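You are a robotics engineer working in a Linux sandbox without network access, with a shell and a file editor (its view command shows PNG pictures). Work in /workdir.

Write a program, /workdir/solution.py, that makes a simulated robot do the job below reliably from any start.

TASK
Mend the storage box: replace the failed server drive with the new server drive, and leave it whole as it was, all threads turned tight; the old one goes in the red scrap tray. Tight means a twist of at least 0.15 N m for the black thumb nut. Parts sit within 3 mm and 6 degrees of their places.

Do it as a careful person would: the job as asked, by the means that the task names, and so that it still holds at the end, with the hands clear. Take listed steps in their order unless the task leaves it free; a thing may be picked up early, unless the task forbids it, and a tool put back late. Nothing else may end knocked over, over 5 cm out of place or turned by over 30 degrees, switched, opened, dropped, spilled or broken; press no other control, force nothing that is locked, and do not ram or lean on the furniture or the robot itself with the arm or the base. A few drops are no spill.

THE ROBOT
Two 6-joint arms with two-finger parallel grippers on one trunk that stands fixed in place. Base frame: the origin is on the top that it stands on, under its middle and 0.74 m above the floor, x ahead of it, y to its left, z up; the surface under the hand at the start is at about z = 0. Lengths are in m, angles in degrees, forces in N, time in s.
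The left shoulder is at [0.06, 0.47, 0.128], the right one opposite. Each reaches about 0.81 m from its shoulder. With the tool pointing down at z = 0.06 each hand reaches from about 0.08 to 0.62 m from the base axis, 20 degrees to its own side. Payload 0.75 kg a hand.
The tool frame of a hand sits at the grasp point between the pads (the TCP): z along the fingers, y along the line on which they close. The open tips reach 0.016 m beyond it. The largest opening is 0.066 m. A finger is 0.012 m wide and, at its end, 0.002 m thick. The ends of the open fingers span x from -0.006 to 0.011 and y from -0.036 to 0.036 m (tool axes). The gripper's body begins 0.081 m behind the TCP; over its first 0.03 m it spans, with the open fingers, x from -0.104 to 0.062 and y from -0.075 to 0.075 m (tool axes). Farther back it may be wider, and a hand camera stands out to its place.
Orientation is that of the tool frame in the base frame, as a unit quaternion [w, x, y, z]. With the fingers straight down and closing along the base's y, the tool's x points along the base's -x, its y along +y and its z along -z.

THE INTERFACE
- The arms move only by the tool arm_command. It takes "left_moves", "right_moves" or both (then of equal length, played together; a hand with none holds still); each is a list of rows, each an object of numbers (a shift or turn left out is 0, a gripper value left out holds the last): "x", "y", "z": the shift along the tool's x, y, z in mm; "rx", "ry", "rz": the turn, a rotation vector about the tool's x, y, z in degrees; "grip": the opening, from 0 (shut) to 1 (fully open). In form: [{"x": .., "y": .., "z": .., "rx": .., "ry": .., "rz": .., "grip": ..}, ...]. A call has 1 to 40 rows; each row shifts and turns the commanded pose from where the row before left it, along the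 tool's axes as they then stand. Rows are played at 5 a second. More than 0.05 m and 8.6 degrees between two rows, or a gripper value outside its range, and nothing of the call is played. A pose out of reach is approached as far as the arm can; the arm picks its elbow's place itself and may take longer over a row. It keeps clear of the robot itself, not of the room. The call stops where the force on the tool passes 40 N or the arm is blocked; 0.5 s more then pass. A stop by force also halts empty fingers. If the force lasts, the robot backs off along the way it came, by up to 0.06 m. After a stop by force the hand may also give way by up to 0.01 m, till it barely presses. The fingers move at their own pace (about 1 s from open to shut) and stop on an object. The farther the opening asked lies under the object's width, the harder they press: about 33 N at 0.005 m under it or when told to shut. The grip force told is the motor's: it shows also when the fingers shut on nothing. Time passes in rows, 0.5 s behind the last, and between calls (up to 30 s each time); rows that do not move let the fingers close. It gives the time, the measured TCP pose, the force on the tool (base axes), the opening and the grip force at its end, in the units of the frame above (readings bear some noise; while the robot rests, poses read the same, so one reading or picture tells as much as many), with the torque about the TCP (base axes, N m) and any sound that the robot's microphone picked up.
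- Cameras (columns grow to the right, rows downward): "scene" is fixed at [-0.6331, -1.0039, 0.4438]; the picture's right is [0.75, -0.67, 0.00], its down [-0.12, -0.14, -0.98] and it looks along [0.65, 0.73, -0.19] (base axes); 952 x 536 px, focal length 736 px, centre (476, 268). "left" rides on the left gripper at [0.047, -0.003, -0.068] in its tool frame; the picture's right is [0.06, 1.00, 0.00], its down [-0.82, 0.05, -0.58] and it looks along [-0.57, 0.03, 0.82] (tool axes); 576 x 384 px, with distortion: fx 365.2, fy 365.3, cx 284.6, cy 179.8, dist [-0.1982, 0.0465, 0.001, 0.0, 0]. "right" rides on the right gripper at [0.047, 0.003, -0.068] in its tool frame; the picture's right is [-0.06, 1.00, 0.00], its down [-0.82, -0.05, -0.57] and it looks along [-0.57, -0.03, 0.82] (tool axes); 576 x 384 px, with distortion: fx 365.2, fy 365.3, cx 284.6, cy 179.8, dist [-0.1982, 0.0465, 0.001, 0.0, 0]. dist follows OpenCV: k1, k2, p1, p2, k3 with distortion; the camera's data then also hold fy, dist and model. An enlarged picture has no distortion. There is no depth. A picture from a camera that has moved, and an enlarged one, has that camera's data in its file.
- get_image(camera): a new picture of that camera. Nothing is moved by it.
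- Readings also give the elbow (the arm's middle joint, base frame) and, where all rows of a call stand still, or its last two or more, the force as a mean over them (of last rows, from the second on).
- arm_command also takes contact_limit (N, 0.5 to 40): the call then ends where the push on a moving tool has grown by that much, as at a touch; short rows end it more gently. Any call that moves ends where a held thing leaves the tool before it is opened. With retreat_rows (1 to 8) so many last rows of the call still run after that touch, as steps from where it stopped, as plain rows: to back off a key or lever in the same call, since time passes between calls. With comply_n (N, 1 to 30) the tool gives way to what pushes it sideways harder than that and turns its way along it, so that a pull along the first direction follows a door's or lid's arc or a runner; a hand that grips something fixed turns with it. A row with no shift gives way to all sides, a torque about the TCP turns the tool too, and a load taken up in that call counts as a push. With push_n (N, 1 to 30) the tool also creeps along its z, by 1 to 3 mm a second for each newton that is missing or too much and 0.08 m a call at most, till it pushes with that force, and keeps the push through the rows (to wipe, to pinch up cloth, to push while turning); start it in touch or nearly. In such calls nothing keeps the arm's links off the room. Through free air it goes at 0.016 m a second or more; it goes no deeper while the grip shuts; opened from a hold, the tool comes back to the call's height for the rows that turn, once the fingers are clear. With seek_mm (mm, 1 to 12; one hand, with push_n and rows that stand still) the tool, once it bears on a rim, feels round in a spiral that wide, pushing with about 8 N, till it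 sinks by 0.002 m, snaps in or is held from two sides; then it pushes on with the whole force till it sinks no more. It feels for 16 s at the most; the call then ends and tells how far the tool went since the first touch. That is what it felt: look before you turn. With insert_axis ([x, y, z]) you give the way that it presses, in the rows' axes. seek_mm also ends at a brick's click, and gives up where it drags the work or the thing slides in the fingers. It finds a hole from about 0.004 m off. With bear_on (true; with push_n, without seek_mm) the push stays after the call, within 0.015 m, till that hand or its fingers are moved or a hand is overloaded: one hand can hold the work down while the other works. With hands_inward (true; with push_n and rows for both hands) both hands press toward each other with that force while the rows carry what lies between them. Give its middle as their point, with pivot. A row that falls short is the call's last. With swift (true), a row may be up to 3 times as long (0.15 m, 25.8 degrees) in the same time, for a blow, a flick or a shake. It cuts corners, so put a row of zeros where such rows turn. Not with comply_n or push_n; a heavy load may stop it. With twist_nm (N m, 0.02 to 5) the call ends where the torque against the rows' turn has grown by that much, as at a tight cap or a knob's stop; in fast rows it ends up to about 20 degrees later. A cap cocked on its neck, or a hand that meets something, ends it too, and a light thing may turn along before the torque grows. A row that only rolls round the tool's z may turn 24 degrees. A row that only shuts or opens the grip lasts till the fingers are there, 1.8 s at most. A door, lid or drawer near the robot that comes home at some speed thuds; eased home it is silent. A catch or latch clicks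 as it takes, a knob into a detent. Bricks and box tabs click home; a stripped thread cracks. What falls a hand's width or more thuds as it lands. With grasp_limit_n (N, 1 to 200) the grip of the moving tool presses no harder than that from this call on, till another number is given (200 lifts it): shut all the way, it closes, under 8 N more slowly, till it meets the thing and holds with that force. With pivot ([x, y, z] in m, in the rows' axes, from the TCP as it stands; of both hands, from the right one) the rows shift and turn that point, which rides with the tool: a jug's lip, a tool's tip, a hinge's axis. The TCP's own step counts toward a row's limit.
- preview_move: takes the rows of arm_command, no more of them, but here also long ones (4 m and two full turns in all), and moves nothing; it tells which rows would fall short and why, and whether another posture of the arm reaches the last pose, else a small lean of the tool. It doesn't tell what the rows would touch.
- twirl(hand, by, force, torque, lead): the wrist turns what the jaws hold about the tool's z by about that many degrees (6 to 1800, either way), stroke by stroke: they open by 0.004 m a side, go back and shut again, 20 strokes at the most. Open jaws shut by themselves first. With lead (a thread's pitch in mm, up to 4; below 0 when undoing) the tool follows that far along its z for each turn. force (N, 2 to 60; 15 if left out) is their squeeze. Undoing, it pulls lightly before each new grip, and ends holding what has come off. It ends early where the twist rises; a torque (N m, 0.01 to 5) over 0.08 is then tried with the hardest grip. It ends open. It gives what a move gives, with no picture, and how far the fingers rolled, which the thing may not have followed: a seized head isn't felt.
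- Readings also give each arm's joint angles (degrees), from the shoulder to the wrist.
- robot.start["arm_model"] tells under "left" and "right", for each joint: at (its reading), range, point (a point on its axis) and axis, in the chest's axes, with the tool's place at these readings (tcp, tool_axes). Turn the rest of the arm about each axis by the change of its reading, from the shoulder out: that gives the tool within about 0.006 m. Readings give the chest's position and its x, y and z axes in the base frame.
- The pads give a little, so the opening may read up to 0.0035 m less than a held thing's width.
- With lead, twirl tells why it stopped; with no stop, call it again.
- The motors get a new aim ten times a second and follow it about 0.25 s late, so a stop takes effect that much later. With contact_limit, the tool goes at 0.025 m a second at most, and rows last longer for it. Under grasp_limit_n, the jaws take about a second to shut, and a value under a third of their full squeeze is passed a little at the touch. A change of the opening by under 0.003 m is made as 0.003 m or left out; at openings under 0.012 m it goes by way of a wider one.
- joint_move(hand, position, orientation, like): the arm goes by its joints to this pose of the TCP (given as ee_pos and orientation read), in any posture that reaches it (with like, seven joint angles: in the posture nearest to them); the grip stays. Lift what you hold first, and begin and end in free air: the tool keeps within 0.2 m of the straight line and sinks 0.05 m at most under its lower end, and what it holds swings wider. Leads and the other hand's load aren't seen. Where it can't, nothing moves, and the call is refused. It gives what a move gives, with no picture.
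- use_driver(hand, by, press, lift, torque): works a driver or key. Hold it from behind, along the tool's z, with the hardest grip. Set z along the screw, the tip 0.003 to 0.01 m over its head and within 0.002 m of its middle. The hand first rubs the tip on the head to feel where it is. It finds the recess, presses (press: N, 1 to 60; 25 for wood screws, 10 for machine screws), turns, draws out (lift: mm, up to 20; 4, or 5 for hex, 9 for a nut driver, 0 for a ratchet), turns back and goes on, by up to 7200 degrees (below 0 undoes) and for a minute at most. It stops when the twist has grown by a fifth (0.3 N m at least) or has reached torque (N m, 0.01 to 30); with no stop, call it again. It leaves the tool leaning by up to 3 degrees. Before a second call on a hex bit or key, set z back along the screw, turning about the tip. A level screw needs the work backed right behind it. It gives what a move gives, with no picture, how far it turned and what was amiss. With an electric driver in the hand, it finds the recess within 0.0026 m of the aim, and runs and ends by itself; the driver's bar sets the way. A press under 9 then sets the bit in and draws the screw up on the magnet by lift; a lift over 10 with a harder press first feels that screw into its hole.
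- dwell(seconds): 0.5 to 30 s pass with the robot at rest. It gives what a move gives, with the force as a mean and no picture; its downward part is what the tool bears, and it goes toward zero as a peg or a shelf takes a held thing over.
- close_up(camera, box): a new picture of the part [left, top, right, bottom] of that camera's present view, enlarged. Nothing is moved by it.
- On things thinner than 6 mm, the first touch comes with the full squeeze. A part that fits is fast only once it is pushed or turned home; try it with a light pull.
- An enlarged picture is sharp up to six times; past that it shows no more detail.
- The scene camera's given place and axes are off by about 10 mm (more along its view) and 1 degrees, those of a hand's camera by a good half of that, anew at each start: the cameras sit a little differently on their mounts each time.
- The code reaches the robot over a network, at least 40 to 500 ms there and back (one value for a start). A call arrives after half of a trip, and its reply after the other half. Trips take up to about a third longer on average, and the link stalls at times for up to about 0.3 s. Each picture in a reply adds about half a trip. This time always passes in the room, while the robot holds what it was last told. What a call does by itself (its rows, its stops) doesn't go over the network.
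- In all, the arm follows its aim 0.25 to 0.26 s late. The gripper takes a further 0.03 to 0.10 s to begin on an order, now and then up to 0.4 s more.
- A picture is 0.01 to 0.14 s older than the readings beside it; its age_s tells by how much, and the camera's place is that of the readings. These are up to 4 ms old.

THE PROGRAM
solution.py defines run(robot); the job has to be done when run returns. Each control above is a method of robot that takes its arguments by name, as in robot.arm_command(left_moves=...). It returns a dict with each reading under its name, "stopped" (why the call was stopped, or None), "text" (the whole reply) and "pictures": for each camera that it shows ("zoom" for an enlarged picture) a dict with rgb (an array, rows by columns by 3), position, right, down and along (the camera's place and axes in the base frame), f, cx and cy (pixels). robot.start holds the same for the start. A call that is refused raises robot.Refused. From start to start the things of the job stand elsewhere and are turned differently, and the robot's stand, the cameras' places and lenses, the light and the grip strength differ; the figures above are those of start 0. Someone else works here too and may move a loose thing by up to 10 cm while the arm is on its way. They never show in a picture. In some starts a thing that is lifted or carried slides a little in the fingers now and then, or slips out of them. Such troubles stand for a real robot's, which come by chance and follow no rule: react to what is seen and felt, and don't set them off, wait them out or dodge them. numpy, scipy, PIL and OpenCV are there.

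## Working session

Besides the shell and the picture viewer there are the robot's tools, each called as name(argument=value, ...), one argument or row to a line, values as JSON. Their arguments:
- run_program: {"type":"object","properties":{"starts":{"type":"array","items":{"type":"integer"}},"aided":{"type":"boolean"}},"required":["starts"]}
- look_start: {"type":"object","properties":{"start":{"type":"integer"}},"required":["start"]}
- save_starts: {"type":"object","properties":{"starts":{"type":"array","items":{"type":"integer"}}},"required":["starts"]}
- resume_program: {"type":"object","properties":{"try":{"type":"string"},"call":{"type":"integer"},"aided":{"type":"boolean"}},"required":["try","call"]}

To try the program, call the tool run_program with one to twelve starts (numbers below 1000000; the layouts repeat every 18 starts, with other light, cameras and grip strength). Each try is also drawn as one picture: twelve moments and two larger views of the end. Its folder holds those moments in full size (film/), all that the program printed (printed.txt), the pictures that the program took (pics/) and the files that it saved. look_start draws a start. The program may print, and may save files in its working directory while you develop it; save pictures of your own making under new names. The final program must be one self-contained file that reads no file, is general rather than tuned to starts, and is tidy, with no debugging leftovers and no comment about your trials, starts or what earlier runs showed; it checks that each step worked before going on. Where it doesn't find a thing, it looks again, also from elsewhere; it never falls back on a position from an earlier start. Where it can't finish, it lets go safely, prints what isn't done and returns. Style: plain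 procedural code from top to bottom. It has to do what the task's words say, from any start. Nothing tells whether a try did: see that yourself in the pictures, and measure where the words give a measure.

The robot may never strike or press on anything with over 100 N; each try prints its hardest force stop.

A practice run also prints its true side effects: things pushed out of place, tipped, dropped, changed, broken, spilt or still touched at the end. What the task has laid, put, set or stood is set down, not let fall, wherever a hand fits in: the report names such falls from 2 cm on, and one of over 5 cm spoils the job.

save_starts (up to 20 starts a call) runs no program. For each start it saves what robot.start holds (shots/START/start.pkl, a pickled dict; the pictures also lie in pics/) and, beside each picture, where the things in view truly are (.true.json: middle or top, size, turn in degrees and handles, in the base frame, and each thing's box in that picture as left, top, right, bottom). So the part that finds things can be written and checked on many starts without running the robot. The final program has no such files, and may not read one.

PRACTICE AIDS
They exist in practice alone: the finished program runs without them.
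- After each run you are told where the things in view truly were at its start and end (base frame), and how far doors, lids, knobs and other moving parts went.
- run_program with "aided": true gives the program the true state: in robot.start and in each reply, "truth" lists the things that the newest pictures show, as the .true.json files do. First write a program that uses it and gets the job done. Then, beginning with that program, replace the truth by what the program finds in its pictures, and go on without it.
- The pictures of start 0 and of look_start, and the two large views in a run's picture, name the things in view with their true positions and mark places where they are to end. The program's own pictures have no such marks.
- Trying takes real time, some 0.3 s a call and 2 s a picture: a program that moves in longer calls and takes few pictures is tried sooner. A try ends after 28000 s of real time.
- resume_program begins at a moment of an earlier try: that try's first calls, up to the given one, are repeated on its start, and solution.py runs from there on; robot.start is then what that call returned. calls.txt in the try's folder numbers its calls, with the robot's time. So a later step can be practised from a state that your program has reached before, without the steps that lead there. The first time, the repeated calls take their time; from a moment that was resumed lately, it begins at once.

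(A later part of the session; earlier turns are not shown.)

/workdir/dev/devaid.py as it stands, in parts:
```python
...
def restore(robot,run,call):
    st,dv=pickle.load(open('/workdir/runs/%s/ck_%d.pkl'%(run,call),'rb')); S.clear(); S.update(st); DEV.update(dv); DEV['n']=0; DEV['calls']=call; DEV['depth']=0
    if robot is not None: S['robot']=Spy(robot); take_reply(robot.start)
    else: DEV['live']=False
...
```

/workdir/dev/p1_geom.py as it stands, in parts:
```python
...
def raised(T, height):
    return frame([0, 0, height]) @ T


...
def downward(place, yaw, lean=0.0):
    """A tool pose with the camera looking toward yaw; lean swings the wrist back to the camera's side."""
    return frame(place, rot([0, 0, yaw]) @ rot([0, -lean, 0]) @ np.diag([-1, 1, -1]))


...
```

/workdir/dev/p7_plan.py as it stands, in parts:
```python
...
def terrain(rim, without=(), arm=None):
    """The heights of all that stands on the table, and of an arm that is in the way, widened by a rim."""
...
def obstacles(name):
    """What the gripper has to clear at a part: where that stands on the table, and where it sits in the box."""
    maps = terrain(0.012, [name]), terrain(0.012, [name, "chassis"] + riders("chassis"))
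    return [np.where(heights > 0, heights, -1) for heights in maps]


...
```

```bash
cd /workdir && cat dev/p5_move.py dev/p6_find.py
```

```text
# ---------------------------------------------------------------- moving the arms
# A joint only follows once its aim leads it by its dead band. For each arm the program keeps the joint
# readings q, the lead that the aim has at present, and the bands, which it learns on the way.

def read_pose(reply, hand):
    w, x, y, z = reply[hand + "_orientation"]
    return frame(reply[hand + "_ee_pos"], Rotation.from_quat([x, y, z, w]).as_matrix())


def note_joints(hand, q):
    """Each joint that has moved takes up its slack anew."""
    travel = np.abs(q - S[hand].get("q", q))
    moved = S["block"][hand + " slack"][travel > 0.12]
    S["P"][moved], S["P"][:, moved], S["x"][moved] = 0, 0, 0
    loosen(hand + " slack", SLACK * (travel > 0.12))
    loosen(hand + " offset", 0.06 * SLACK * np.sqrt(travel.max()))
    S[hand]["q"] = q


def take_reply(reply):
    """Note the readings of a reply; the rounded joint angles are refined with the tool's pose."""
    S["reply"] = reply
    for hand in SIDE:
        q = np.delete(np.array(reply[hand + "_joint angles"], float), 2)
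        J = joint_jacobian(hand, q)
        note_joints(hand, q + np.linalg.solve(J.T @ J + 2 * np.eye(6), J.T @ gap(read_pose(reply, hand), forward(hand, q))))
        S[hand]["width"] = reply[hand + "_gripper_width"]
    return reply


def begin(robot):
    S.clear()
    S.update(robot=robot, x=np.zeros(0), P=np.zeros((0, 0)), block={}, parts={}, heard="", seat=dict(SEAT))
    for hand in SIDE:
        pic = robot.start["pictures"][hand]
        axes = Rotation.from_matrix(np.array([pic["right"], pic["down"], pic["along"]]).T).as_matrix()
        S[hand] = {"mount": inv(read_pose(robot.start, hand)) @ frame(pic["position"], axes), "lead": np.zeros(6),
                   "band": np.array([0.33, 0.5, 0.42, 0.18, 0.1, 0.36]), "doubt": np.array([np.diag([0.16, 0.01])] * 6)}
        add_block(hand + " offset", [1, 0.6, 0.8, 2.2, 2.2, 3])
        add_block(hand + " slack", SLACK)
        add_block(hand + " sag", [0, 0.2, 0.4, 0, 0.2, 0], [0, 0.1, 0.4, 0, 0.1, 0])
        add_block(hand + " camera", [2, 2, 5.5, 0.6, 0.6, 0.6])
    take_reply(robot.start)


def readings_for(hand, T):
    """The joint readings at which the tool truly stands at T."""
    q = inverse(hand, T)
    return q - joint_error(hand, q)


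def margin(hand, T):
    """By how many degrees a pose keeps off the nearest limit of a joint."""
    q = readings_for(hand, T)
    return min((q - JOINT_LOW).min(), (JOINT_HIGH - q).min())


def leaning_on(hand, force):
    """The lead of the joints that makes the tool push with a force."""
    return joint_jacobian(hand, S[hand]["q"])[:3].T @ force * (0.18 / np.pi) / STIFFNESS


def rows_through(hand, aims):
    poses = [forward(hand, q) for q in aims]
    return [dict(zip(("x", "y", "z", "rx", "ry", "rz"), offset(A, B).tolist())) for A, B in zip(poses, poses[1:])]


def command(hand, rows, **options):
    """Send rows to an arm; tells whether a touch that was waited for ended them."""
    stopped = take_reply(S["robot"].arm_command(**{hand + "_moves": rows}, **options))["stopped"]
    S["heard"] += S["reply"]["text"].partition("heard:")[2].partition("\n")[0]
    for arm in (S["left"], S["right"]) if stopped else ():
        arm["lead"] = np.zeros(6)
        arm["doubt"][:, 0, 0] += 0.1
    for name in riders(hand):
        if abs(S[hand]["width"] - GRIP[name]["width"]) > 0.005:
            hand_to(name, None, [10, 10, 10, 5, 5, 5])
            raise Trouble("the %s has slipped out of the fingers" % name)
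    if stopped and "contact_limit" not in options:
        raise Trouble("the %s arm was stopped: %s" % (hand, stopped))
    return bool(stopped)


def play(hand, path, opening=None, free=True, **options):
    """Run through a list of joint readings, leading each joint by its band; tells why it stopped, if it did."""
    arm = S[hand]
    aims, goal, way = [arm["q"] + arm["lead"]], arm["q"], np.zeros(6)
    for q in path:
        moves = np.abs(q - goal) > 0.03
        way, goal = np.where(moves, np.sign(q - goal), way), np.where(moves, q, goal)
        aims.append(goal + arm["band"] * way)
    aims += [aims[-1], goal]
    rows = rows_through(hand, aims)
    if opening is not None:
        rows[0]["grip"] = opening / FULL_OPENING
    distance = np.abs(goal - arm["q"]).max()
    if command(hand, rows, **options):
        return S["reply"]["stopped"]
    arm["lead"] = goal - arm["q"]
    for j in range(6) if free else ():
        doubt = arm["doubt"][j]
        doubt += np.diag([0.001 + (0.015 * distance)**2, 0.00002 + (0.001 * distance)**2])
        if way[j]:
            sense = np.array([1, way[j]])
            gain = doubt @ sense / (sense @ doubt @ sense + 0.14**2)
            doubt -= np.outer(gain, sense @ doubt)
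            bias, wider = gain * (goal[j] - arm["q"][j])
            arm["lead"][j] -= bias
            arm["band"][j] = np.clip(arm["band"][j] + wider, 0.03, 1.2)
    return None


def line(hand, T, step=20.0, **options):
    """Move the tool along a straight line, step millimetres a row."""
    A = where(hand)
    way = gap(T, A)
    n = int(np.clip(np.ceil(max(np.linalg.norm(way[:3]) / step, np.linalg.norm(way[3:]) / 6)), 1, 35))
    shares = np.arange(1, n + 1) / n
    if n > 1:
        shares = np.r_[0.3 / n, shares[:-1], 1 - 0.3 / n, 1]
    return play(hand, [readings_for(hand, between(A, T, s)) for s in shares], **options)


def swing(hand, T, opening=None):
    """Move through free air by the joints."""
    start, goal = S[hand]["q"], readings_for(hand, T)
    poses = [forward(hand, q) for q in np.linspace(start, goal, 41)]
    steps = np.array([np.linalg.norm(gap(A, B).reshape(2, 3), axis=1) for A, B in zip(poses, poses[1:])])
    n = int(np.ceil(40 * (steps / [28, 6.5]).max())) + 1
    path = [start + (goal - start) * s for s in np.r_[0.3, np.arange(1, n), n - 0.3, n] / n]
    for part in np.array_split(path, len(path) // 36 + 1):
        play(hand, part, opening)


def settle(hand, goal, limits, point=ORIGIN, tries=8):
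    """Bring a point of the tool within limits (base axes) of where the tool pose goal() has it."""
    arm = S[hand]
    for attempt in range(tries + 1):
        now = where(hand) @ frame(point)
        miss = gap(goal() @ frame(point), now) / limits
        if np.abs(miss).max() < 1 or attempt == tries:
            return np.abs(miss).max()
        J = joint_jacobian(hand, arm["q"])
        J[:3] += np.cross(np.radians(J[3:].T), (now[:3, 3] - where(hand)[:3, 3]) * 1000).T
        J /= np.asarray(limits, float)[:, None]
        best = (np.inf, None)
        for used in itertools.product((0, 1), repeat=6):
            A = J * used
            step = np.linalg.solve(A.T @ A + 0.05 * np.eye(6), A.T @ miss)
            cost = np.sum((miss - A @ step)**2) + np.sum((0.1 * A)**2)
            if any(used) and cost < best[0]:
                best = (cost, step)
        play(hand, [arm["q"] + best[1] / max(1, np.abs(best[1]).max() / 2.5)])


def set_grip(hand, opening):
    command(hand, [{"grip": opening / FULL_OPENING}])
    return S[hand]["width"]


def roll(hand, turn, pause=0):
    """Turn the tool about its own axis, clockwise seen from above; gives the twist that it then bears."""
    n = int(np.ceil(abs(turn) / 22))
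    command(hand, [{"rz": turn / n}] * n + [{"rz": 0}] * pause)
    return S["reply"][hand + "_torque"][2]


# ---------------------------------------------------------------- finding things by their colours

def colours(pic):
    """Which pixels have which colour; the black fingers give the measure for cast and brightness."""
    if "colours" not in pic:
        smooth = cv2.GaussianBlur(pic["rgb"].astype(np.float32), (0, 0), 1.2)
        r, g, b = cv2.split(np.log((smooth + 6) / (S[pic["hand"]]["black"] + 6)))
        green, warm, bright = g - (r + b) / 2, r - b, np.exp((r + g + b) / 3)
        table = (green > 0.075) & (green < 0.35) & (np.abs(warm + 0.07) < 0.2) & (bright > 1.3)
        plain = (np.abs(warm) < 0.25) & ~table
        pic["colours"] = {"table": table, "dark": plain & (bright < 2.2), "light": plain & (bright > 2.6),
                          "red": (r - g > 0.4) & (g - b < 0.25), "orange": (r - g > 0.2) & (g - b > 0.25),
                          "blue": warm < -0.35}
    return pic["colours"]


def count_colour(pics, points, colour):
    """For each point, how many pictures show it and how many of them show the colour there."""
    views, votes = np.zeros(points.shape[:-1], np.float32), np.zeros(points.shape[:-1], np.float32)
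    for pic in pics:
        u, seen = in_view(pic, apply(pic["eye"], points))
        views += seen
        votes += seen & colours(pic)[colour][u[..., 1].round().astype(int), u[..., 0].round().astype(int)]
    return views, votes


def level(z, cell):
    x, y = np.meshgrid(np.arange(AREA[0, 0], AREA[1, 0], cell), np.arange(AREA[0, 1], AREA[1, 1], cell))
    return np.dstack([x, y, np.full(x.shape, z)])


def patches(solids):
    """The coloured patches that solids show from above: colour, height, and points with weights for and against."""
    corners = np.vstack([bounds(solid) for solid in solids])
    x, y = np.meshgrid(*[np.arange(a - 0.016, b + 0.016, 0.002) for a, b in zip(corners.min(0)[:2], corners.max(0)[:2])])
    which = cast(solids, np.array([0, 0, 1000.0]), np.c_[x.ravel(), y.ravel(), np.full(x.size, -1000.0)])[1].reshape(x.shape)
    looks = [(solid[2], round(bounds(solid)[1, 2], 3)) for solid in solids]
    found = []
    for colour, z in sorted(set(looks)):
        own = np.array([look == (colour, z) for look in looks] + [False])[which]
        strange = np.array([look[0] != colour for look in looks] + [True])[which]
        inside, outside = [a & (cv2.dilate(b.astype(np.uint8), np.ones((15, 15))) > 0) for a, b in ((own, strange), (strange, own))]
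        if outside.any() and cv2.erode(own.astype(np.uint8), np.ones((2, 2))).sum() > 60:
            use = inside | outside
            found.append((colour, z, np.c_[x[use], y[use]], (inside / inside.sum() - outside / outside.sum())[use]))
    return found


def search(solids, pics, foot, cell=0.004):
    """The likeliest upright poses of the solids, standing at the height foot, each with its worth from 0 to 1."""
    layers = []
    for colour, z, points, weights in patches(solids):
        views, votes = count_colour(pics, level(foot + z, cell), colour)
        layers.append((votes / (views + min(2, len(pics) / 8)), points, weights))
    yaws, ground, worth = np.arange(-180, 0, 4), level(foot, cell), []
    for yaw in yaws:
        product = 1
        for shares, points, weights in layers:
            cells = np.round(points @ rot([0, 0, yaw])[:2, :2].T / cell).astype(int)
            half = np.abs(cells).max()
            kernel = np.zeros((2 * half + 1, 2 * half + 1), np.float32)
            np.add.at(kernel, (cells[:, 1] + half, cells[:, 0] + half), weights)
            product = product * np.maximum(cv2.filter2D(shares, -1, kernel), 0.02)
        worth.append(product**(1 / len(layers)))
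    worth, best = np.array(worth), []
    for _ in range(3):
        k, i, j = np.unravel_index(worth.argmax(), worth.shape)
        best.append((worth[k, i, j], flat(*ground[i, j, :2], yaws[k], foot)))
        alike = np.abs((yaws - yaws[k] + 90) % 180 - 90) < 30
        worth[alike[:, None, None] & (np.linalg.norm(ground - ground[i, j], axis=2) < 0.05)] = 0
    return best


def review(pics, name=None, least=0.7):
    """Go through earlier pictures with what is known now; gives the number of the part's edge points that matched."""
    matched = 0
    for pic in pics:
        note_joints(pic["hand"], pic["q"])
        found = name and see(pic, name, least)
        matched += found["count"] if found else 0
        pic["eye"] = inv(where(pic["hand"] + " camera"))
    take_reply(S["reply"])
    return matched


def shown(pic, name):
    """The share of a part that lies in a picture."""
    return in_view(pic, apply(pic["eye"] @ where(name), lattice(assembly(name), 0.02)))[1].mean()


def identify(name, pics, feet):
    """Enter a loose part at the pose, out of those that its colours suggest, at which its edges match best."""
    if name not in S["parts"]:
        put(name, flat(9, 9, -90), FIXED)
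    start = best = (40, S["x"], S["P"], S["parts"][name])
    last = where(name)
    taken = [where(n)[:3, 3] for n in S["parts"] if n != name and n.split()[0:2].count("drive") + (n in NUTS)]
    poses = sorted((found for foot in feet for found in search(assembly(name), pics, foot)), key=lambda found: -found[0])
    for worth, pose in poses[:5]:
        if worth < max(0.05, 0.5 * poses[0][0]) or any(np.linalg.norm(pose[:3, 3] - place) < 0.015 for place in taken):
            continue
        S["x"], S["P"] = start[1].copy(), start[2].copy()
        put(name, pose @ flat(0, 0, 180 * (pose[:3, 0] @ last[:3, 0] < 0)), [6, 6, 0.5, 0.2, 0.2, 4])
        matched = review(sorted(pics, key=lambda pic: -shown(pic, name)), name)
        if matched > best[0]:
            best = (matched, S["x"], S["P"], S["parts"][name])
    S["x"], S["P"], S["parts"][name] = best[1:]
    review(pics)
    return best is not start


def dark_share(name, side, pics):
    """How much of one of a drive's broad faces looks dark; the label is bright, the back is dark."""
    face = [[0.008 * side, y, z] for y in np.linspace(-0.02, 0.02, 5) for z in np.linspace(0.06, 0.085, 5)]
    facing = [pic for pic in pics if side * unit(inv(pic["eye"] @ where(name))[:3, 3])[0] > 0.25]
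    views, dark = count_colour(facing, apply(where(name), face), "dark")
    return (dark.sum() + 3) / (views.sum() + 5)


def survey_heights(pics, known):
    """The height up to which the room over each cell may be taken: a line of sight to the table proves room free."""
    heights = np.full(level(0, CELL).shape[:2], HIGHEST, np.float32)
    for z in np.arange(HIGHEST - 0.02, -0.01, -0.02):
        views, votes = count_colour(pics, level(z, CELL), "table")
        heights[votes >= np.clip(views / 3, 1, 2)] = z
    heights = cv2.medianBlur(heights, 3)
    for name, rim in known.items():
        covered = stamp(np.zeros_like(heights), MODEL[name], where(name))
        heights[widened(covered, rim) > 0] = 0
    return heights


def stamp(heights, solids, T):
    """Raise a map of heights to the solids."""
    for solid in solids:
        corners = apply(T, list(itertools.product(*bounds(solid).T)))
        cover = np.zeros_like(heights)
        hull = cv2.convexHull(np.round((corners[:, :2] - AREA[0]) / CELL).astype(np.int32))
        heights = np.maximum(heights, cv2.fillConvexPoly(cover, hull, float(corners[:, 2].max())))
    return heights


def widened(heights, rim):
    size = 2 * round(rim / CELL) + 1
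    return cv2.dilate(heights, cv2.getStructuringElement(cv2.MORPH_ELLIPSE, (size, size)))
```

```bash
cd /workdir && cat dev/p7_plan.py dev/p9_job.py dev/devaid.py dev/core.py solution.py
```

```text
# ---------------------------------------------------------------- planning ways, views, grasps and free spots

def arm_frames(hand, q):
    """The poses of the tool and of the forearm's end."""
    T = forward(hand, q)
    return T, frame(T[:3, 3] - HAND * T[:3, 2], rot([0, 0, -SIDE[hand] * q[0]]) @ rot([0, q[1] + q[2], 0]))


def terrain(rim, without=(), arm=None):
    """The heights of all that stands on the table, and of an arm that is in the way, widened by a rim."""
    heights = S["heights"]
    for name in S["parts"]:
        if name not in without:
            heights = stamp(heights, MODEL[name], where(name))
    if arm:
        for solids, T in zip((GRIPPER, FOREARM_SHAPE), arm_frames(arm, inverse(arm, where(arm)))):
            heights = stamp(heights, solids, T)
    return widened(heights, rim)


def under(heights, points):
    cells = np.clip(np.round((points[:, :2] - AREA[0]) / CELL).astype(int), 0, np.array(heights.shape[::-1]) - 1)
    return heights[cells[:, 1], cells[:, 0]]


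def room(hand, q, heights, load=GRIPPER_POINTS):
    """By how much the forearm and the given points of the tool clear the heights."""
    tool, forearm = arm_frames(hand, q)
    points = np.vstack([apply(tool, load), apply(forearm, FOREARM_POINTS)])
    return (points[:, 2] - under(heights, points)).min()


def lifted(hand, T, height):
    """The pose raised toward a height, as far as the arm reaches."""
    rises = np.arange(height - T[2, 3], 0, -0.005)
    return next((raised(T, rise) for rise in rises if margin(hand, raised(T, rise)) > 0), T)


def route(hand, goal):
    """Three poses, over the start, midway and over the goal, between which the arm can swing freely."""
    heights = terrain(0.02, riders(hand), OTHER[hand])
    load = np.vstack([GRIPPER_POINTS] + [apply(inv(where(hand)) @ where(n), lattice(MODEL[n], 0.025)) for n in riders(hand)])
    best = (0.0, None)
    for height in np.arange(0.13 + load[:, 2].max(), 0.42, 0.02):
        ends = [lifted(hand, T, height) for T in (where(hand), goal)]
        a, b = [inverse(hand, T) for T in ends]
        for shift in (0, -0.08, 0.08):
            middle = forward(hand, (a + b) / 2)
            middle[:3, 3] += shift * unit((middle[:3, 3] - shoulder(hand)) * [1, 1, 0])
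            middle[2, 3] = max(middle[2, 3], height)
            m = np.clip(inverse(hand, middle), JOINT_LOW + 6, JOINT_HIGH - 6)
            free = min(room(hand, q, heights, load) for q in np.vstack([np.linspace(a, m, 14), np.linspace(m, b, 14)]))
            if free > best[0] + 0.002:
                best = (free, (ends[0], forward(hand, m), ends[1]))
            if free > 0.02:
                return best[1]
    if best[1] is None:
        raise Trouble("the %s arm has no free way" % hand)
    return best[1]


def travel(hand, goal, opening=None):
    """Go up, over all that is in the way, and down to a pose in free air."""
    top, middle, over = route(hand, goal)
    if top[2, 3] - where(hand)[2, 3] > 0.003:
        line(hand, top)
    swing(hand, middle, opening)
    swing(hand, over)
    if over[2, 3] - goal[2, 3] > 0.003:
        line(hand, goal)
    if np.linalg.norm(gap(where(hand), goal)[:3]) > 20:
        raise Trouble("the %s arm falls short" % hand)


def upright(hand, place, turn):
    """The tool straight down at a place, with the wrist turned so far from its middle."""
    out = np.asarray(place) - shoulder(hand)
    return downward(place, np.degrees(np.arctan2(out[1], out[0])) + turn)


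def park(hand):
    rest = upright(hand, [0.26, 0.46 * SIDE[hand], 0.32], 0)
    if np.linalg.norm(gap(where(hand), rest)[:3]) > 30:
        travel(hand, rest, FULL_OPENING)


def viewpoints(hand, target, distance, leans):
    """The poses in free air from which a hand's camera looks at a point."""
    heights, poses = terrain(0.04, arm=OTHER[hand]), []
    for yaw, lean, farther in itertools.product(range(0, 360, 20), leans, (0, 0.07)):
        T = downward(ORIGIN, yaw, lean)
        T[:3, 3] = target - apply(T @ S[hand]["mount"], np.array([0, -0.17, 1]) * (distance + farther))
        if margin(hand, T) > 3 and room(hand, inverse(hand, T), heights) > 0.03 and T[2, 3] > 0.15:
            poses.append(T)
    return poses


def edges_from(hand, T, name):
    """How many edge points of a part the hand's camera would show from a tool pose."""
    eye = inv(T @ S[hand]["mount"])
    return visible_edges(S[hand]["lens"], assembly(name), eye @ where(name), surroundings(hand, eye, name))[3].sum()


def holds(name):
    """The ways to hold a part, as tool poses in its frame, each with its lean."""
    grip = GRIP[name]
    return [(downward([0, 0, grip["height"]], turn, lean), lean) for lean in grip["leans"] for turn in grip["turns"]]


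def obstacles(name):
    """What the gripper has to clear at a part: where that stands on the table, and where it sits in the box."""
    maps = terrain(0.012, [name]), terrain(0.012, [name, "chassis"] + riders("chassis"))
    return [np.where(heights > 0, heights, -1) for heights in maps]


def ease(hand, name, pose, hold, maps, lift=0.04):
    """How easily a hand holds a part at a pose and lifts it from there, up to 15; at 0 it only just can."""
    T, in_box = pose @ hold, abs(pose[2, 3] - 0.002) > 0.01
    reach = min(margin(hand, T), margin(hand, raised(T, GRIP[name]["lift"] if in_box else lift)), 15)
    return reach if reach < 0 else min(reach, 1000 * room(hand, inverse(hand, T), maps[int(in_box)]))


def choose_grasp(name, pose, goals=(), hands=SIDE):
    """The best hand and hold for taking a part from a pose to one of the goals, with that goal; None if there is none."""
    maps, best = obstacles(name), (-np.inf, None)
    for hand, (hold, lean) in itertools.product(hands, holds(name)):
        start = ease(hand, name, pose, hold, maps)
        for goal in (goals or [pose]) if start > 1 else ():
            least = min(start, ease(hand, name, goal, hold, maps))
            worth = least - 0.25 * abs(lean) - np.linalg.norm(pose[:3, 3] - shoulder(hand))
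            if least > 1 and worth > best[0]:
                best = (worth, (hand, hold, goal))
    return best[1]


def free_spot(hand, name, hold, goals=()):
    """A pose on the bare table for a part; with goals, one from which the other hand can take it to one of them."""
    maps, outline_points = obstacles(name), lattice(MODEL[name], 0.02)
    space = cv2.distanceTransform((terrain(0, [name]) == 0).astype(np.uint8), cv2.DIST_L2, 5) * CELL
    places = level(0, 0.02).reshape(-1, 3)
    reach = np.linalg.norm(places[:, :2] - shoulder(hand)[:2], axis=1)
    places = places[(reach > 0.26) & (reach < 0.56) & (places[:, 0] > 0.05)]
    places = places[np.argsort(np.linalg.norm(places - where("chassis")[:3, 3], axis=1))]
    for rim, least in ((0.05, 10), (0.035, 6), (0.02, 2)):
        for place, yaw in itertools.product(places[under(space, places) > rim], range(0, 360, 30)):
            pose = flat(*place[:2], yaw)
            if under(space, apply(pose, outline_points)).min() > rim and ease(hand, name, pose, hold, maps, 0.12) > least:
                if not goals or any(min(ease(OTHER[hand], name, pose, other, maps, 0.08), 
                                        max(ease(OTHER[hand], name, goal, other, maps) for goal in goals)) > least
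                                    for other, _ in holds(name) if margin(OTHER[hand], pose @ other) > least):
                    return pose
    raise Trouble("there is no free spot for the " + name)


def get_ready():
    """Raise the hands, and learn how each camera sees its own fingers."""
    for hand in SIDE:
        line(hand, raised(where(hand), max(0.32 - where(hand)[2, 3], 0.005)))
        swing(hand, upright(hand, [0.26, 0.46 * SIDE[hand], 0.32], 0))
        for opening in (0.03, FULL_OPENING):
            set_grip(hand, opening)
            pic = picture(hand)
            see_fingers(pic)
        if pic["rgb"].mean((0, 1)).max() < 15:
            raise Trouble("the %s camera shows nothing" % hand)
        S[hand]["lens"] = dict(pic, hidden=finger_mask(pic, pic["eye"] @ where(hand), FULL_OPENING))
        S[hand]["black"] = np.median(pic["rgb"][S[hand]["lens"]["hidden"] > 0], 0).astype(np.float32)


def find_things():
    """Find the box, the tray and the new drive, and map what else stands on the table."""
    put("chassis", flat(9, 9, -90), FIXED)
    for name in ("hood",) + NUTS:
        put(name, SEAT[name], SEATED, "chassis")
    pics, missing = [], {"chassis": 0, "tray": 0, "new drive": 0.004}
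    for shift in (0, 0.04, -0.04):
        pics += survey(shift)
        missing = {name: foot for name, foot in missing.items() if not identify(name, pics, (foot,))}
        if not missing:
            break
    else:
        raise Trouble("can't find: " + ", ".join(missing))
    put("holder", raised(where("new drive"), -0.004), FIXED)
    S["heights"] = survey_heights(pics, {"chassis": 0.04, "tray": 0.02, "holder": 0.03})
    for hand in nearer_hands("new drive") * 2:
        label = dark_share("new drive", -1, pics) - dark_share("new drive", 1, pics)
        if abs(label) > 0.25:
            break
        pics += look_at(hand, "new drive", pics)
    put("new drive", where("new drive") @ flat(0, 0, 180 * (label < 0)), [3, 3, 0.5, 0.5, 0.5, 2])
    close = []
    for hand in ["left"] * 3 + ["right"] * 3:
        for pic in look_at(hand, "chassis", close):
            see(pic, "chassis", 0.7)
            close.append(pic)


def uncover(*names):
    for name in names:
        put(name, SEAT[name], SEATED, "chassis")


def free_hands():
    """Set down whatever a hand still holds, and draw both hands back."""
    for hand in sorted(SIDE, key=lambda hand: len(riders(hand))):
        for name in riders(hand):
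            lay_aside(hand, name)
        set_grip(hand, max(S[hand]["width"], 0.03))
        park(hand)


STEPS = [("getting ready", get_ready), ("finding the things", find_things),
         ("undoing the left nut", unscrew, "left nut"), ("undoing the right nut", unscrew, "right nut"),
         ("taking off the hood", take_off, "hood"), ("", uncover, "bridge", "bar", *BAYS),
         ("taking off the fan bridge", take_off, "bridge"), ("taking off the clamp bar", take_off, "bar"),
         ("finding the failed drive", find_failed_drive), ("scrapping the failed drive", scrap_old_drive),
         ("fitting the new drive", fit_new_drive), ("putting on the clamp bar", put_on, "bar"),
         ("putting on the fan bridge", put_on, "bridge"), ("putting on the hood", put_on, "hood"),
         ("tightening the left nut", screw_on, "left nut"), ("tightening the right nut", screw_on, "right nut"),
         ("drawing back the hands", free_hands)]
np.set_printoptions(precision=1,suppress=True,linewidth=200)
import traceback
DEV=dict(n=0,calls=0,truth={},base='',time=0,depth=0,live=False)
def trace(*a):
    if DEV['live']:
        with open('trace.txt','a') as f: print(' '*DEV['depth']+'',*a,file=f)
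    else: print(*a)
class Spy:
    def __init__(s,r): s.r=r; s.start=r.start; s.Refused=r.Refused; note_truth(r.start); DEV['live']=True
    def __getattr__(s,k):
        f=getattr(s.r,k)
        def g(**kw):
            r=f(**kw); DEV['calls']+=1; note_truth(r)
            if 'time' in r:
                DEV['time']=r['time']
                extra=r['text'].split('chest axes')[1].split('\n',1)[1:]
                if r.get('stopped'): trace('[%d STOPPED] %s'%(DEV['calls'],r['stopped']))
                if extra and 'mean' not in extra[0][:40] or extra and 'heard' in extra[0]: trace('[%d %s] %s'%(DEV['calls'],k,extra[0].replace('\n',' | ')[:330]))
            return r
        return g
def note_truth(r):
    if r.get('truth'): DEV['truth']=r['truth']
HEAVY=('robot','reply','heights')
def state(full=False):
    st={k:v for k,v in S.items() if k not in(('robot','reply') if full else HEAVY)}
    for h in SIDE:
        if h in st and not full: st[h]={k:v for k,v in st[h].items() if k!='lens'}
    return copy.deepcopy(st)
def checkpoint(tag):
    take_reply(S['robot'].dwell(seconds=0.5))
    pickle.dump((state(True),dict(DEV)),open('ck_%d.pkl'%DEV['calls'],'wb')); trace('CHECKPOINT',tag,'call',DEV['calls'],'time',DEV['time'])
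def restore(robot,run,call):
    st,dv=pickle.load(open('/workdir/runs/%s/ck_%d.pkl'%(run,call),'rb')); S.clear(); S.update(st); DEV.update(dv); DEV['n']=0; DEV['calls']=call; DEV['depth']=0
    if robot is not None: S['robot']=Spy(robot); take_reply(robot.start)
    else: DEV['live']=False
_picture=picture
def picture(hand,box=None):
    pic=_picture(hand,box); DEV['n']+=1; pic['n']=DEV['n']
    p={k:v for k,v in pic.items() if k not in('rgb','hidden','colours','channels')}; p['png']=cv2.imencode('.png',pic['rgb'])[1]
    pickle.dump((p,state(),DEV['truth']),open('pic%03d.pkl'%DEV['n'],'wb')); return pic
def loadpic(run,n,keep_state=False):
    p,st,tr=pickle.load(open('/workdir/runs/%s/pic%03d.pkl'%(run,n),'rb')); p['rgb']=cv2.imdecode(p.pop('png'),1)
    if not keep_state: S.clear(); S.update(st); DEV['truth']=tr
    p['hidden']=finger_mask(p,inv(where(p['hand']+' camera'))@where(p['hand']),st[p['hand']]['width']); return p
_match=match
def match(*a):
    DEV['last']=f=_match(*a); return f
_measure=measure
def measure(pic,name,edges_at,centre,least):
    T=inv(where(pic['hand']+' camera'))@where(name); r=_measure(pic,name,edges_at,centre,least); f=DEV['last']
    if f is None: trace('pic',pic.get('n'),name,'no edges')
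    else:
        trace('pic',pic.get('n'),pic['hand'][0],name,'%.2f n%d'%(f['score'],f['count']),offset(T,f['pose'],centre),'' if r else 'REJECTED')
        pic.setdefault('fits',{})[name]=f
        if DEV['live']: cv2.imwrite('fit%03d.jpg'%pic['n'],overlay(pic)[:,:,::-1])
    return r
def overlay(pic,sc=1,g=1):
    im=cv2.resize((255*(pic['rgb']/255.)**g).astype(np.uint8),None,fx=sc,fy=sc,interpolation=cv2.INTER_CUBIC)
    for f in pic.get('fits',{}).values():
        for u,ok in zip(f['pixels'],f['good']):
            cv2.circle(im,tuple(int(a) for a in np.round(((u+.5)*sc-.5)*4)),3,(0,255,0) if ok else (255,0,255),-1,cv2.LINE_AA,2)
    return im
def truth(name):
    return [t for t in DEV['truth'] if name in t['name']]
def spread(name):
    k=S['block'][name]; return np.sqrt(S['P'][k,k])
def brief(a):
    if isinstance(a,np.ndarray) and a.shape==(4,4): return '(%.0f %.0f %.0f y%.0f t%.0f)'%(*a[:3,3]*1000,heading(a),np.degrees(np.arccos(min(1,abs(a[2,2])))))
    if isinstance(a,(str,bool,int,np.bool_)) or a is None: return str(a)
    if isinstance(a,float): return '%.4g'%a
    if isinstance(a,tuple) and len(a)<4: return ' '.join(map(brief,a))
    if isinstance(a,np.ndarray) and a.size<7: return str(a)
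    return '.'
def logged(name,after=None):
    f=globals()[name]
    def g(*a,**k):
        if not DEV['live']: return f(*a,**k)
        if not after: trace('>',name,*map(brief,a),'#%d'%DEV['calls'])
        DEV['depth']+=1
        try: r=f(*a,**k)
        finally: DEV['depth']-=1
        if after: trace('=',name,*[brief(x) for x in a[:2]],'->',brief(r),after(*a),'#%d'%DEV['calls'])
        return r
    globals()[name]=g
def feel(h): return 'F%s w%.1f'%(np.array(S['reply'][h+'_contact_force']),S[h]['width']*1000)
for _n in 'locate pick set_down fetch watch reach_for let_go confirm_seat identify survey free_hands start_nut'.split(): logged(_n)
logged('travel',lambda h,T,*a:str(gap(where(h),T)[:3])+' '+feel(h))
logged('line',lambda h,T,*a:str(gap(where(h),T)[:3])+' '+feel(h))
logged('settle',lambda h,G,*a:str(gap(where(h),G())))
logged('feel_about',lambda h,T,*a:str(gap(where(h),T))+' '+feel(h))
logged('comes_off',lambda h:feel(h))
logged('close_on',lambda h,n:feel(h))
logged('choose_grasp',lambda *a:'')
logged('free_spot',lambda *a:'')
logged('check_hold',lambda n,*a:'off seat '+str(off_seat(n)) if n in S['seat'] else '')
def run_steps(first=0,last=99,tries=1):
    for k,(title,step,*args) in list(enumerate(STEPS))[first:last]:
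        trace('==== STEP',k,title,'#%d t%.0f'%(DEV['calls'],DEV['time'])); DEV['step']=k
        for t in range(tries):
            try:
                step(*args); break
            except Trouble as e:
                print('step',k,title,'TROUBLE',e,'#%d'%DEV['calls']); trace('TROUBLE',e)
                if t==tries-1: return
                free_hands()
            except Exception:
                print('step',k,traceback.format_exc()[-900:]); return
        checkpoint('after %d'%k)
    print('all steps done',DEV['calls'],'calls',DEV['n'],'pics')
# development loader: all pN files in one namespace, plus logging and checkpoints
import glob as _g, pickle, os, sys, time, copy
for _f in sorted(_g.glob('/workdir/dev/p[0-9]_*.py')): exec(compile(open(_f).read(),_f,'exec'))
exec(compile(open('/workdir/dev/devaid.py').read(),'devaid.py','exec'))
import sys; sys.path.insert(0,'/workdir/dev')
from core import *
def run(robot):
    begin(Spy(robot)); run_steps()
```

```bash
cd /workdir && cat dev/p8_skills.py
```

```text
# ---------------------------------------------------------------- looking

def survey(shift=0.0):
    """Take pictures all over the table from high above it."""
    pics = []
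    for hand in SIDE:
        for k, (x, y) in enumerate(((0.26 - shift, 0.46), (0.38, 0.22 + shift), (0.16 + shift, 0.1))):
            for turn in (-135, -45, 45, 135)[::(-1)**k]:
                swing(hand, upright(hand, [x, y * SIDE[hand], 0.32], turn + 600 * shift), FULL_OPENING)
                pics.append(picture(hand))
        swing(hand, upright(hand, [0.26, 0.46 * SIDE[hand], 0.32], 0))
    return pics


def middle_of(name):
    """The middle of a part's upper half, and the distance from which it fits well into a picture."""
    corners = lattice(assembly(name), 1)
    low, high = corners.min(0), corners.max(0)
    return apply(where(name), low + (high - low) * [0.5, 0.5, 0.75]), 0.16 + 0.4 * (high - low)[:2].max()


def look_at(hand, name, earlier=()):
    """A picture of a part from where the hand sees most of it, and from another side than the earlier pictures."""
    if not riders(OTHER[hand]):
        park(OTHER[hand])
    target, distance = middle_of(name)
    sides = [unit(inv(pic["eye"])[:3, 3] - target) for pic in earlier if pic["hand"] == hand]

    def worth(T):
        side = unit((T @ S[hand]["mount"])[:3, 3] - target)
        return edges_from(hand, T, name) * min([0.8] + [np.linalg.norm(side - other) for other in sides])

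    poses = viewpoints(hand, target, distance, (-15, 5, 25))
    if not poses:
        return []
    travel(hand, max(poses, key=worth), FULL_OPENING)
    return [picture(hand)]


def nearer_hands(name):
    return sorted(SIDE, key=lambda hand: np.linalg.norm(where(name)[:3, 3] - shoulder(hand)))


def locate(name, hand=None):
    """Find a part where it was last seen, else round about there, else anywhere on the table."""
    hand = hand or nearer_hands(name)[0]
    seated = S["parts"][name]["owner"] == "chassis"
    name = "chassis" if seated else name
    loosen(name, [3, 3, 0.2, 0.1, 0.1, 2])
    pics = []
    for looker in (hand, hand, OTHER[hand]):
        new = look_at(looker, name, pics)
        pics += new
        if new and (see(new[0], name, 0.72) or len(pics) > 1 and identify(name, pics, (0,))):
            return
    for looker in SIDE:
        park(looker)
    if not identify(name, pics + survey(), (0,)):
        raise Trouble("the %s can't be found" % name)


def watch(hand, name):
    """Bring the other hand to where it sees both the box and the part that is held over it, from the side."""
    other, target = OTHER[hand], apply(where("chassis"), [0, 0, 0.14])

    def worth(T):
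        across = abs(unit((T @ S[other]["mount"])[:3, 3] - target) @ where("chassis")[:3, 1])
        return edges_from(other, T, name) * edges_from(other, T, "chassis")**0.5 * (0.3 + across)

    poses = viewpoints(other, target, 0.27, (10, 25, 40, 55))
    if poses:
        travel(other, max(poses, key=worth), FULL_OPENING)
    return [hand] + [other] * bool(poses)


def check_hold(name, hands):
    """Measure anew how a part sits in the fingers; the cameras of these hands look at it, and at the box if it is near."""
    hand = S["parts"][name]["owner"]
    pics = [picture(looker) for looker in hands]
    near = np.linalg.norm(where(name)[:2, 3] - where("chassis")[:2, 3]) < 0.12
    for slip in (0.7, 4):
        before = S["P"].copy()
        give(name, hand, slip)
        if any([see(pic, name, 0.6) for pic in pics]):
            break
        S["P"] = before
    loosen("chassis", [0.4, 0.4, 0, 0, 0, 0.15])
    for pic in pics if near else ():
        see(pic, "chassis", 0.6)


def give(name, hand, slip):
    """Allow for a held part having slid in the plane of the pads, and turned about the line between them."""
    k, T = S["block"][name], S["parts"][name]["pose"]
    ways = np.array([offset(T, nudge(e) @ T) for e in np.diag([1, 0.1, 1, 0.15, 1.5, 0.15]) * 0.01]) * 100 * slip
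    S["P"][np.ix_(k, k)] += ways.T @ ways


# ---------------------------------------------------------------- taking and setting down

def carrying(name, pose):
    """The tool pose that puts a held part at a pose."""
    return pose @ inv(S["parts"][name]["pose"] @ nudge(value(name)))


def reach_for(hand, name, hold):
    """Bring the open fingers round a part, looking on the way."""
    def grasp(height=0.0):
        return raised(where(name) @ hold, height)

    park(OTHER[hand])
    seated = S["parts"][name]["owner"] == "chassis"
    travel(hand, lifted(hand, grasp(), grasp()[2, 3] + 0.05), GRIP[name]["opening"])
    for height in (0.022, 0):
        pic = picture(hand)
        loosen("chassis" if seated else name, [1, 1, 0, 0, 0, 0.5])
        if not any([seated and see(pic, "chassis"), see(pic, name)]):
            raise Trouble("the %s isn't where it was" % name)
        line(hand, grasp(height), 8)
        settle(hand, lambda: grasp(height), [1, 1, 2 if height else 1, 0.7, 0.7, 1], tries=5)
    see(picture(hand), name)


def close_on(hand, name):
    width = set_grip(hand, 0)
    if abs(width - GRIP[name]["width"]) > 0.004:
        set_grip(hand, GRIP[name]["opening"])
        raise Trouble("the fingers didn't close on the " + name)


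def pick(hand, name, hold):
    """Take a part and lift it clear of where it was."""
    seated = S["parts"][name]["owner"] == "chassis"
    reach_for(hand, name, hold)
    close_on(hand, name)
    hand_to(name, hand, [0.4, 0.4, 0.4, 0.4, 0.4, 0.4])
    start, lift = where(hand), GRIP[name]["lift"] if seated else 0.04
    for height in (0.015, lift):
        line(hand, raised(start, height), 5)
        if S["reply"][hand + "_contact_force"][2] < -20:
            raise Trouble("the %s doesn't come free" % name)
    check_hold(name, [hand])


def let_go(hand, name, owner=None):
    """Open the fingers and draw them straight up off a part."""
    hand_to(name, owner, [0.7, 0.7, 1, 0.5, 0.5, 0.5])
    set_grip(hand, GRIP[name]["opening"])
    line(hand, lifted(hand, where(hand), where(hand)[2, 3] + 0.045), 8)


def set_down(hand, name, pose):
    travel(hand, carrying(name, raised(pose, 0.04)))
    check_hold(name, [hand])
    line(hand, carrying(name, raised(pose, 0.008)), 8)
    settle(hand, lambda: carrying(name, raised(pose, 0.008)), [3, 3, 1.5, 0.8, 0.8, 3], tries=4)
    line(hand, carrying(name, raised(pose, -0.0015)), 3, free=False, contact_limit=12)
    let_go(hand, name)
    put(name, flat(*where(name)[:2, 3], heading(where(name)), pose[2, 3]), [1.5, 1.5, 0.5, 0.2, 0.2, 1])
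    see(picture(hand), name)


def lay_aside(hand, name, goals=()):
    set_down(hand, name, free_spot(hand, name, inv(where(name)) @ where(hand), goals))


def fetch(name, goals):
    """Take a part with a hand that reaches one of the goals(), if need be by way of the table; gives hand and goal."""
    for _ in range(2):
        choice = choose_grasp(name, where(name), goals())
        locate(name, choice and choice[0])
        choice = choose_grasp(name, where(name), goals())
        if choice:
            pick(choice[0], name, choice[1])
            return choice[0], choice[2]
        choice = choose_grasp(name, where(name))
        if not choice:
            break
        pick(choice[0], name, choice[1])
        lay_aside(choice[0], name, goals())
    raise Trouble("the %s is out of reach" % name)


def seat_of(name, height=0.0):
    return where("chassis") @ raised(S["seat"][name], height)


def off_seat(name):
    """How far a part lies from its seat."""
    return offset(seat_of(name), where(name))


def feel_about(hand, T, force, width):
    """Lean on what lies under the tool pose T and rub to and fro, so that a hole finds its rod."""
    out = unit((T[:3, 3] - shoulder(hand)) * [1, 1, 0])
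    side, lean = np.cross([0, 0, 1], out), leaning_on(hand, [0, 0, -force])
    path = [readings_for(hand, T), readings_for(hand, T) + lean]
    for k in range(1, 33):
        shift = min(1, k / 8) * np.sin(k * np.pi / 2) * out + np.interp(k, [0, 8, 24, 32], [0, 1, -1, 0]) * side
        path.append(readings_for(hand, frame(width * shift) @ T) + lean)
    play(hand, path, free=False)


# ---------------------------------------------------------------- the steps of the job

def take_off(name):
    """Lift the hood, the fan bridge or the clamp bar off the rods and lay it on the table."""
    hand, _ = fetch(name, tuple)
    lay_aside(hand, name)


def put_on(name):
    """Thread the clamp bar, the fan bridge or the hood onto the rods and let it down to its seat."""
    hand, _ = fetch(name, lambda: [seat_of(name)])
    tips, holes = ON_RODS[name], [[s * ROD, 0, 0.155 - S["seat"][name][2, 3] - ON_RODS[name]] for s in BOTH]

    def over(height):
        return carrying(name, seat_of(name, height))

    def sunk():
        return 0.155 - apply(inv(where("chassis")) @ where(name), holes)[:, 2].max()

    travel(hand, over(GRIP[name]["lift"]))
    lookers = watch(hand, name)
    check_hold(name, lookers)
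    settle(hand, lambda: over(GRIP[name]["lift"]), [2, 2, 5, 1, 1, 0.7], tries=4)
    for attempt in range(6):
        line(hand, over(tips + 0.005), 6, free=False)
        check_hold(name, lookers)
        settle(hand, lambda: over(tips + 0.003), [0.8, 0.8, 1.5, 0.6, 0.4, 0.3], tries=6)
        feel_about(hand, over(tips), 2.5 + 0.3 * attempt, 0.002 + 0.0004 * attempt)
        line(hand, over(tips - 0.003), 2, free=False)
        check_hold(name, lookers)
        if sunk() > 0.0015:
            break
    else:
        line(hand, over(GRIP[name]["lift"]), 6, free=False)
        park(OTHER[hand])
        raise Trouble("the %s doesn't go onto the rods" % name)
    line(hand, over(-0.001), 3, free=False, contact_limit=12)
    let_go(hand, name, "chassis")
    confirm_seat(name, lookers)


def confirm_seat(name, lookers):
    """Check that a part has come home, and from then on take it to sit squarely there."""
    loosen(name, [1, 1, 2, 1, 1, 0.5])
    loosen("chassis", [1, 1, 0, 0, 0, 0.4])
    for pic in [picture(looker) for looker in lookers]:
        see(pic, "chassis")
        see(pic, name)
    miss = off_seat(name)
    if np.linalg.norm(miss[:3]) > 2.5 or np.abs(miss[3:]).max() > 2:
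        raise Trouble("the %s isn't in its place" % name)
    put(name, S["seat"][name], SEATED, "chassis")


def grip_nut(hand, name, turn):
    """Turn the open fingers back round a nut, till the wrist stands at turn, and shut them on it."""
    def grasp():
        return upright(hand, apply(where(name), [0, 0, GRIP[name]["height"]]), turn)

    set_grip(hand, 0.036)
    roll(hand, S[hand]["q"][5] * SIDE[hand] - readings_for(hand, grasp())[5] * SIDE[hand])
    settle(hand, grasp, [0.8, 0.8, 1, 0.6, 0.6, 6], tries=5)
    close_on(hand, name)


def turn_nut(hand, name, turn, pause=0):
    twist = roll(hand, turn, pause)
    part = S["parts"][name]
    part["pose"] = raised(part["pose"], -PITCH * turn / 360)
    part["pose"][2, 3] = np.clip(part["pose"][2, 3], 0.151, 0.156)
    if abs(S[hand]["width"] - GRIP[name]["width"]) > 0.004:
        raise Trouble("the fingers have come off the " + name)
    return twist


def comes_off(hand):
    """Pull lightly at a nut; one that its thread still holds is left as it was."""
    start, q = where(hand), S[hand]["q"]
    goal = readings_for(hand, raised(start, 0.002)) + leaning_on(hand, [0, 0, 2])
    play(hand, [goal], free=False)
    if gap(where(hand), start)[2] > 0.6 * gap(forward(hand, goal), forward(hand, q))[2]:
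        return True
    play(hand, [q], free=False)
    return False


def unscrew(name):
    """Undo a thumb nut and lay it on the table."""
    choice = choose_grasp(name, where(name))
    if not choice:
        raise Trouble("the %s is out of reach" % name)
    hand = choice[0]
    locate(name, hand)
    reach_for(hand, name, inv(where(name)) @ upright(hand, apply(where(name), [0, 0, GRIP[name]["height"]]), -STROKE / 2))
    for stroke in range(16):
        grip_nut(hand, name, -STROKE / 2)
        turn_nut(hand, name, -STROKE)
        if S["parts"][name]["pose"][2, 3] > 0.1545 and comes_off(hand):
            break
    else:
        raise Trouble("the %s doesn't come off" % name)
    put(name, inv(raised(downward(ORIGIN, 0), GRIP[name]["height"])), [1, 0.3, 1, 0.5, 0.5, 0], hand)
    line(hand, raised(where(hand), GRIP[name]["lift"]), 5)
    lay_aside(hand, name)


def start_nut(name):
    """Set a thumb nut on its rod and turn it till the thread holds it; gives the hand that is still on it."""
    hand, _ = fetch(name, lambda: [seat_of(name) @ flat(0, 0, yaw) for yaw in range(0, 360, 60)])

    def over(height):
        T = upright(hand, seat_of(name, 0.006 + height)[:3, 3], STROKE / 2)
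        return frame(-T[:3, :3] @ (inv(where(hand)) @ where(name))[:3, 3]) @ T

    travel(hand, over(0.02))
    for attempt in range(5):
        check_hold(name, [hand])
        line(hand, over(0.004), 5)
        settle(hand, lambda: over(0.003), [0.6, 0.6, 1.5, 0.6, 0.6, 6], tries=6)
        feel_about(hand, over(-0.0005), 3, 0.001 + 0.0006 * attempt)
        roll(hand, STROKE)
        if not comes_off(hand):
            put(name, raised(S["seat"][name], 0.0045), SEATED, "chassis")
            return hand
        line(hand, raised(where(hand), 0.012), 5)
        swing(hand, over(0.015))
    raise Trouble("the %s doesn't take the thread" % name)


def screw_on(name):
    """Put a thumb nut on its rod and turn it till it is tight."""
    hand = start_nut(name)
    running = []
    for stroke in range(12):
        grip_nut(hand, name, STROKE / 2)
        turned, over_running = 0, 0
        while turned < STROKE:
            step = 100 if S["parts"][name]["pose"][2, 3] > 0.1522 else 30 if over_running < 0.06 else 10
            step = min(step, STROKE - turned)
            twist, turned = turn_nut(hand, name, step, 2), turned + step
            running += [twist] * (len(running) < 9)
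            over_running = twist - np.median(running)
            trace('twist %s %d %d %.2f %.2f w %.4f' % (name, stroke, turned, twist, over_running, S[hand]["width"]))
            if over_running > 0.22:
                set_grip(hand, GRIP[name]["opening"])
                line(hand, raised(where(hand), 0.04), 8)
                return confirm_seat(name, [hand])
    raise Trouble("the %s doesn't get tight" % name)


def find_failed_drive():
    """Tell the bay of the drive with the red stripe, and which way the drives' labels face."""
    pics, stripe = [], [[0, y, 0.1] for y in np.linspace(-0.025, 0.025, 9)]
    for hand in nearer_hands("chassis") * 3:
        for pic in look_at(hand, "chassis", pics):
            see(pic, "chassis")
            pics.append(dict(pic, eye=inv(where(hand + " camera"))))
        red = [count_colour(pics, apply(where(bay), stripe), "red")[1].sum() for bay in BAYS]
        label = dark_share(BAYS[0], -1, pics) - dark_share(BAYS[-1], 1, pics)
        trace('red', red, 'label', label)
        if sorted(red)[-1] > 6 + 2 * sorted(red)[-2] and abs(label) > 0.25:
            break
    else:
        raise Trouble("the failed drive can't be told from the others")
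    for bay in BAYS:
        S["seat"][bay] = SEAT[bay] @ flat(0, 0, 180 * (label < 0))
        put(bay, S["seat"][bay], SEATED, "chassis")
    bay = BAYS[int(np.argmax(red))]
    del S["parts"][bay]
    S["seat"]["old drive"] = S["seat"]["new drive"] = S["seat"][bay]
    put("old drive", S["seat"][bay], SEATED, "chassis")


def scrap_old_drive():
    """Pull the failed drive and stand it in the tray."""
    def spots():
        return [where("tray") @ flat(x, y, yaw, 0.004)
                for x, y in ((0, 0), (-0.02, -0.035), (-0.02, 0.035), (0.02, -0.035), (0.02, 0.035)) for yaw in range(0, 360, 45)]

    locate("tray")
    hand, spot = fetch("old drive", spots)
    spot = inv(where("tray")) @ spot
    travel(hand, carrying("old drive", where("tray") @ raised(spot, 0.05)))
    if not see(picture(hand), "tray", 0.6):
        raise Trouble("the tray isn't where it was")
    set_down(hand, "old drive", where("tray") @ spot)


def fit_new_drive():
    """Slide the new drive into the empty bay and press it home."""
    name = "new drive"
    hand, _ = fetch(name, lambda: [seat_of(name)])

    def over(height):
        return carrying(name, seat_of(name, height))

    travel(hand, over(GRIP[name]["lift"]))
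    lookers = watch(hand, name)
    for height in (GRIP[name]["lift"], 0.065):
        line(hand, over(height), 8)
        check_hold(name, lookers)
        settle(hand, lambda: over(height), [1, 1, 4, 0.7, 0.7, 1], [0, 0, 0.1], tries=5)
    S["heard"] = ""
    line(hand, over(0.002), 5, free=False, contact_limit=12)
    for force in (12, 18, 24, 30):
        play(hand, [readings_for(hand, over(0)) + leaning_on(hand, [0, 0, -force])] * 3, free=False)
        trace('push', force, off_seat(name), S["reply"][hand + "_contact_force"], S["heard"])
        if S["heard"]:
            break
    line(hand, over(0), free=False)
    let_go(hand, name, "chassis")
    confirm_seat(name, lookers)
```

```bash
cd /workdir && ls runs/028_start0 | head -80 && cat > dev/t_spot.py <<'E'
import sys; sys.path.insert(0,'/workdir/dev')
from core import *
restore(None,'028_start0',84)
name='left nut'; hand='left'
hold=raised(downward(ORIGIN,0),GRIP[name]['height'])
maps=obstacles(name)
space = cv2.distanceTransform((terrain(0, [name]) == 0).astype(np.uint8), cv2.DIST_L2, 5) * CELL
print(space.max(), (S['heights']==0).mean(), S['heights'].min())
im=np.hstack([cv2.applyColorMap(np.clip(m/0.28*255,0,255).astype(np.uint8),cv2.COLORMAP_JET) for m in (S['heights'],maps[0],space)])
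cv2.imwrite('/workdir/pics/a.png',cv2.resize(im,None,fx=2,fy=2,interpolation=0))
E
python3 dev/t_spot.py
```

```text
calls.txt
ck_13.pkl
ck_84.pkl
film
film.png
fit001.jpg
fit002.jpg
fit003.jpg
fit004.jpg
fit005.jpg
fit006.jpg
fit008.jpg
fit009.jpg
fit011.jpg
fit012.jpg
fit013.jpg
fit014.jpg
fit015.jpg
fit016.jpg
fit019.jpg
fit020.jpg
fit021.jpg
fit022.jpg
fit024.jpg
fit025.jpg
fit026.jpg
fit027.jpg
fit028.jpg
fit029.jpg
fit030.jpg
fit031.jpg
fit032.jpg
fit033.jpg
fit034.jpg
fit035.jpg
fit036.jpg
fit037.jpg
fit038.jpg
pic001.pkl
pic002.pkl
pic003.pkl
pic004.pkl
pic005.pkl
pic006.pkl
pic007.pkl
pic008.pkl
pic009.pkl
pic010.pkl
pic011.pkl
pic012.pkl
pic013.pkl
pic014.pkl
pic015.pkl
pic016.pkl
pic017.pkl
pic018.pkl
pic019.pkl
pic020.pkl
pic021.pkl
pic022.pkl
pic023.pkl
pic024.pkl
pic025.pkl
pic026.pkl
pic027.pkl
pic028.pkl
pic029.pkl
pic030.pkl
pic031.pkl
pic032.pkl
pic033.pkl
pic034.pkl
pic035.pkl
pic036.pkl
pic037.pkl
pic038.pkl
pics
printed.txt
solution.py
trace.txt
0.024999999 0.08105555555555556 0.0
```

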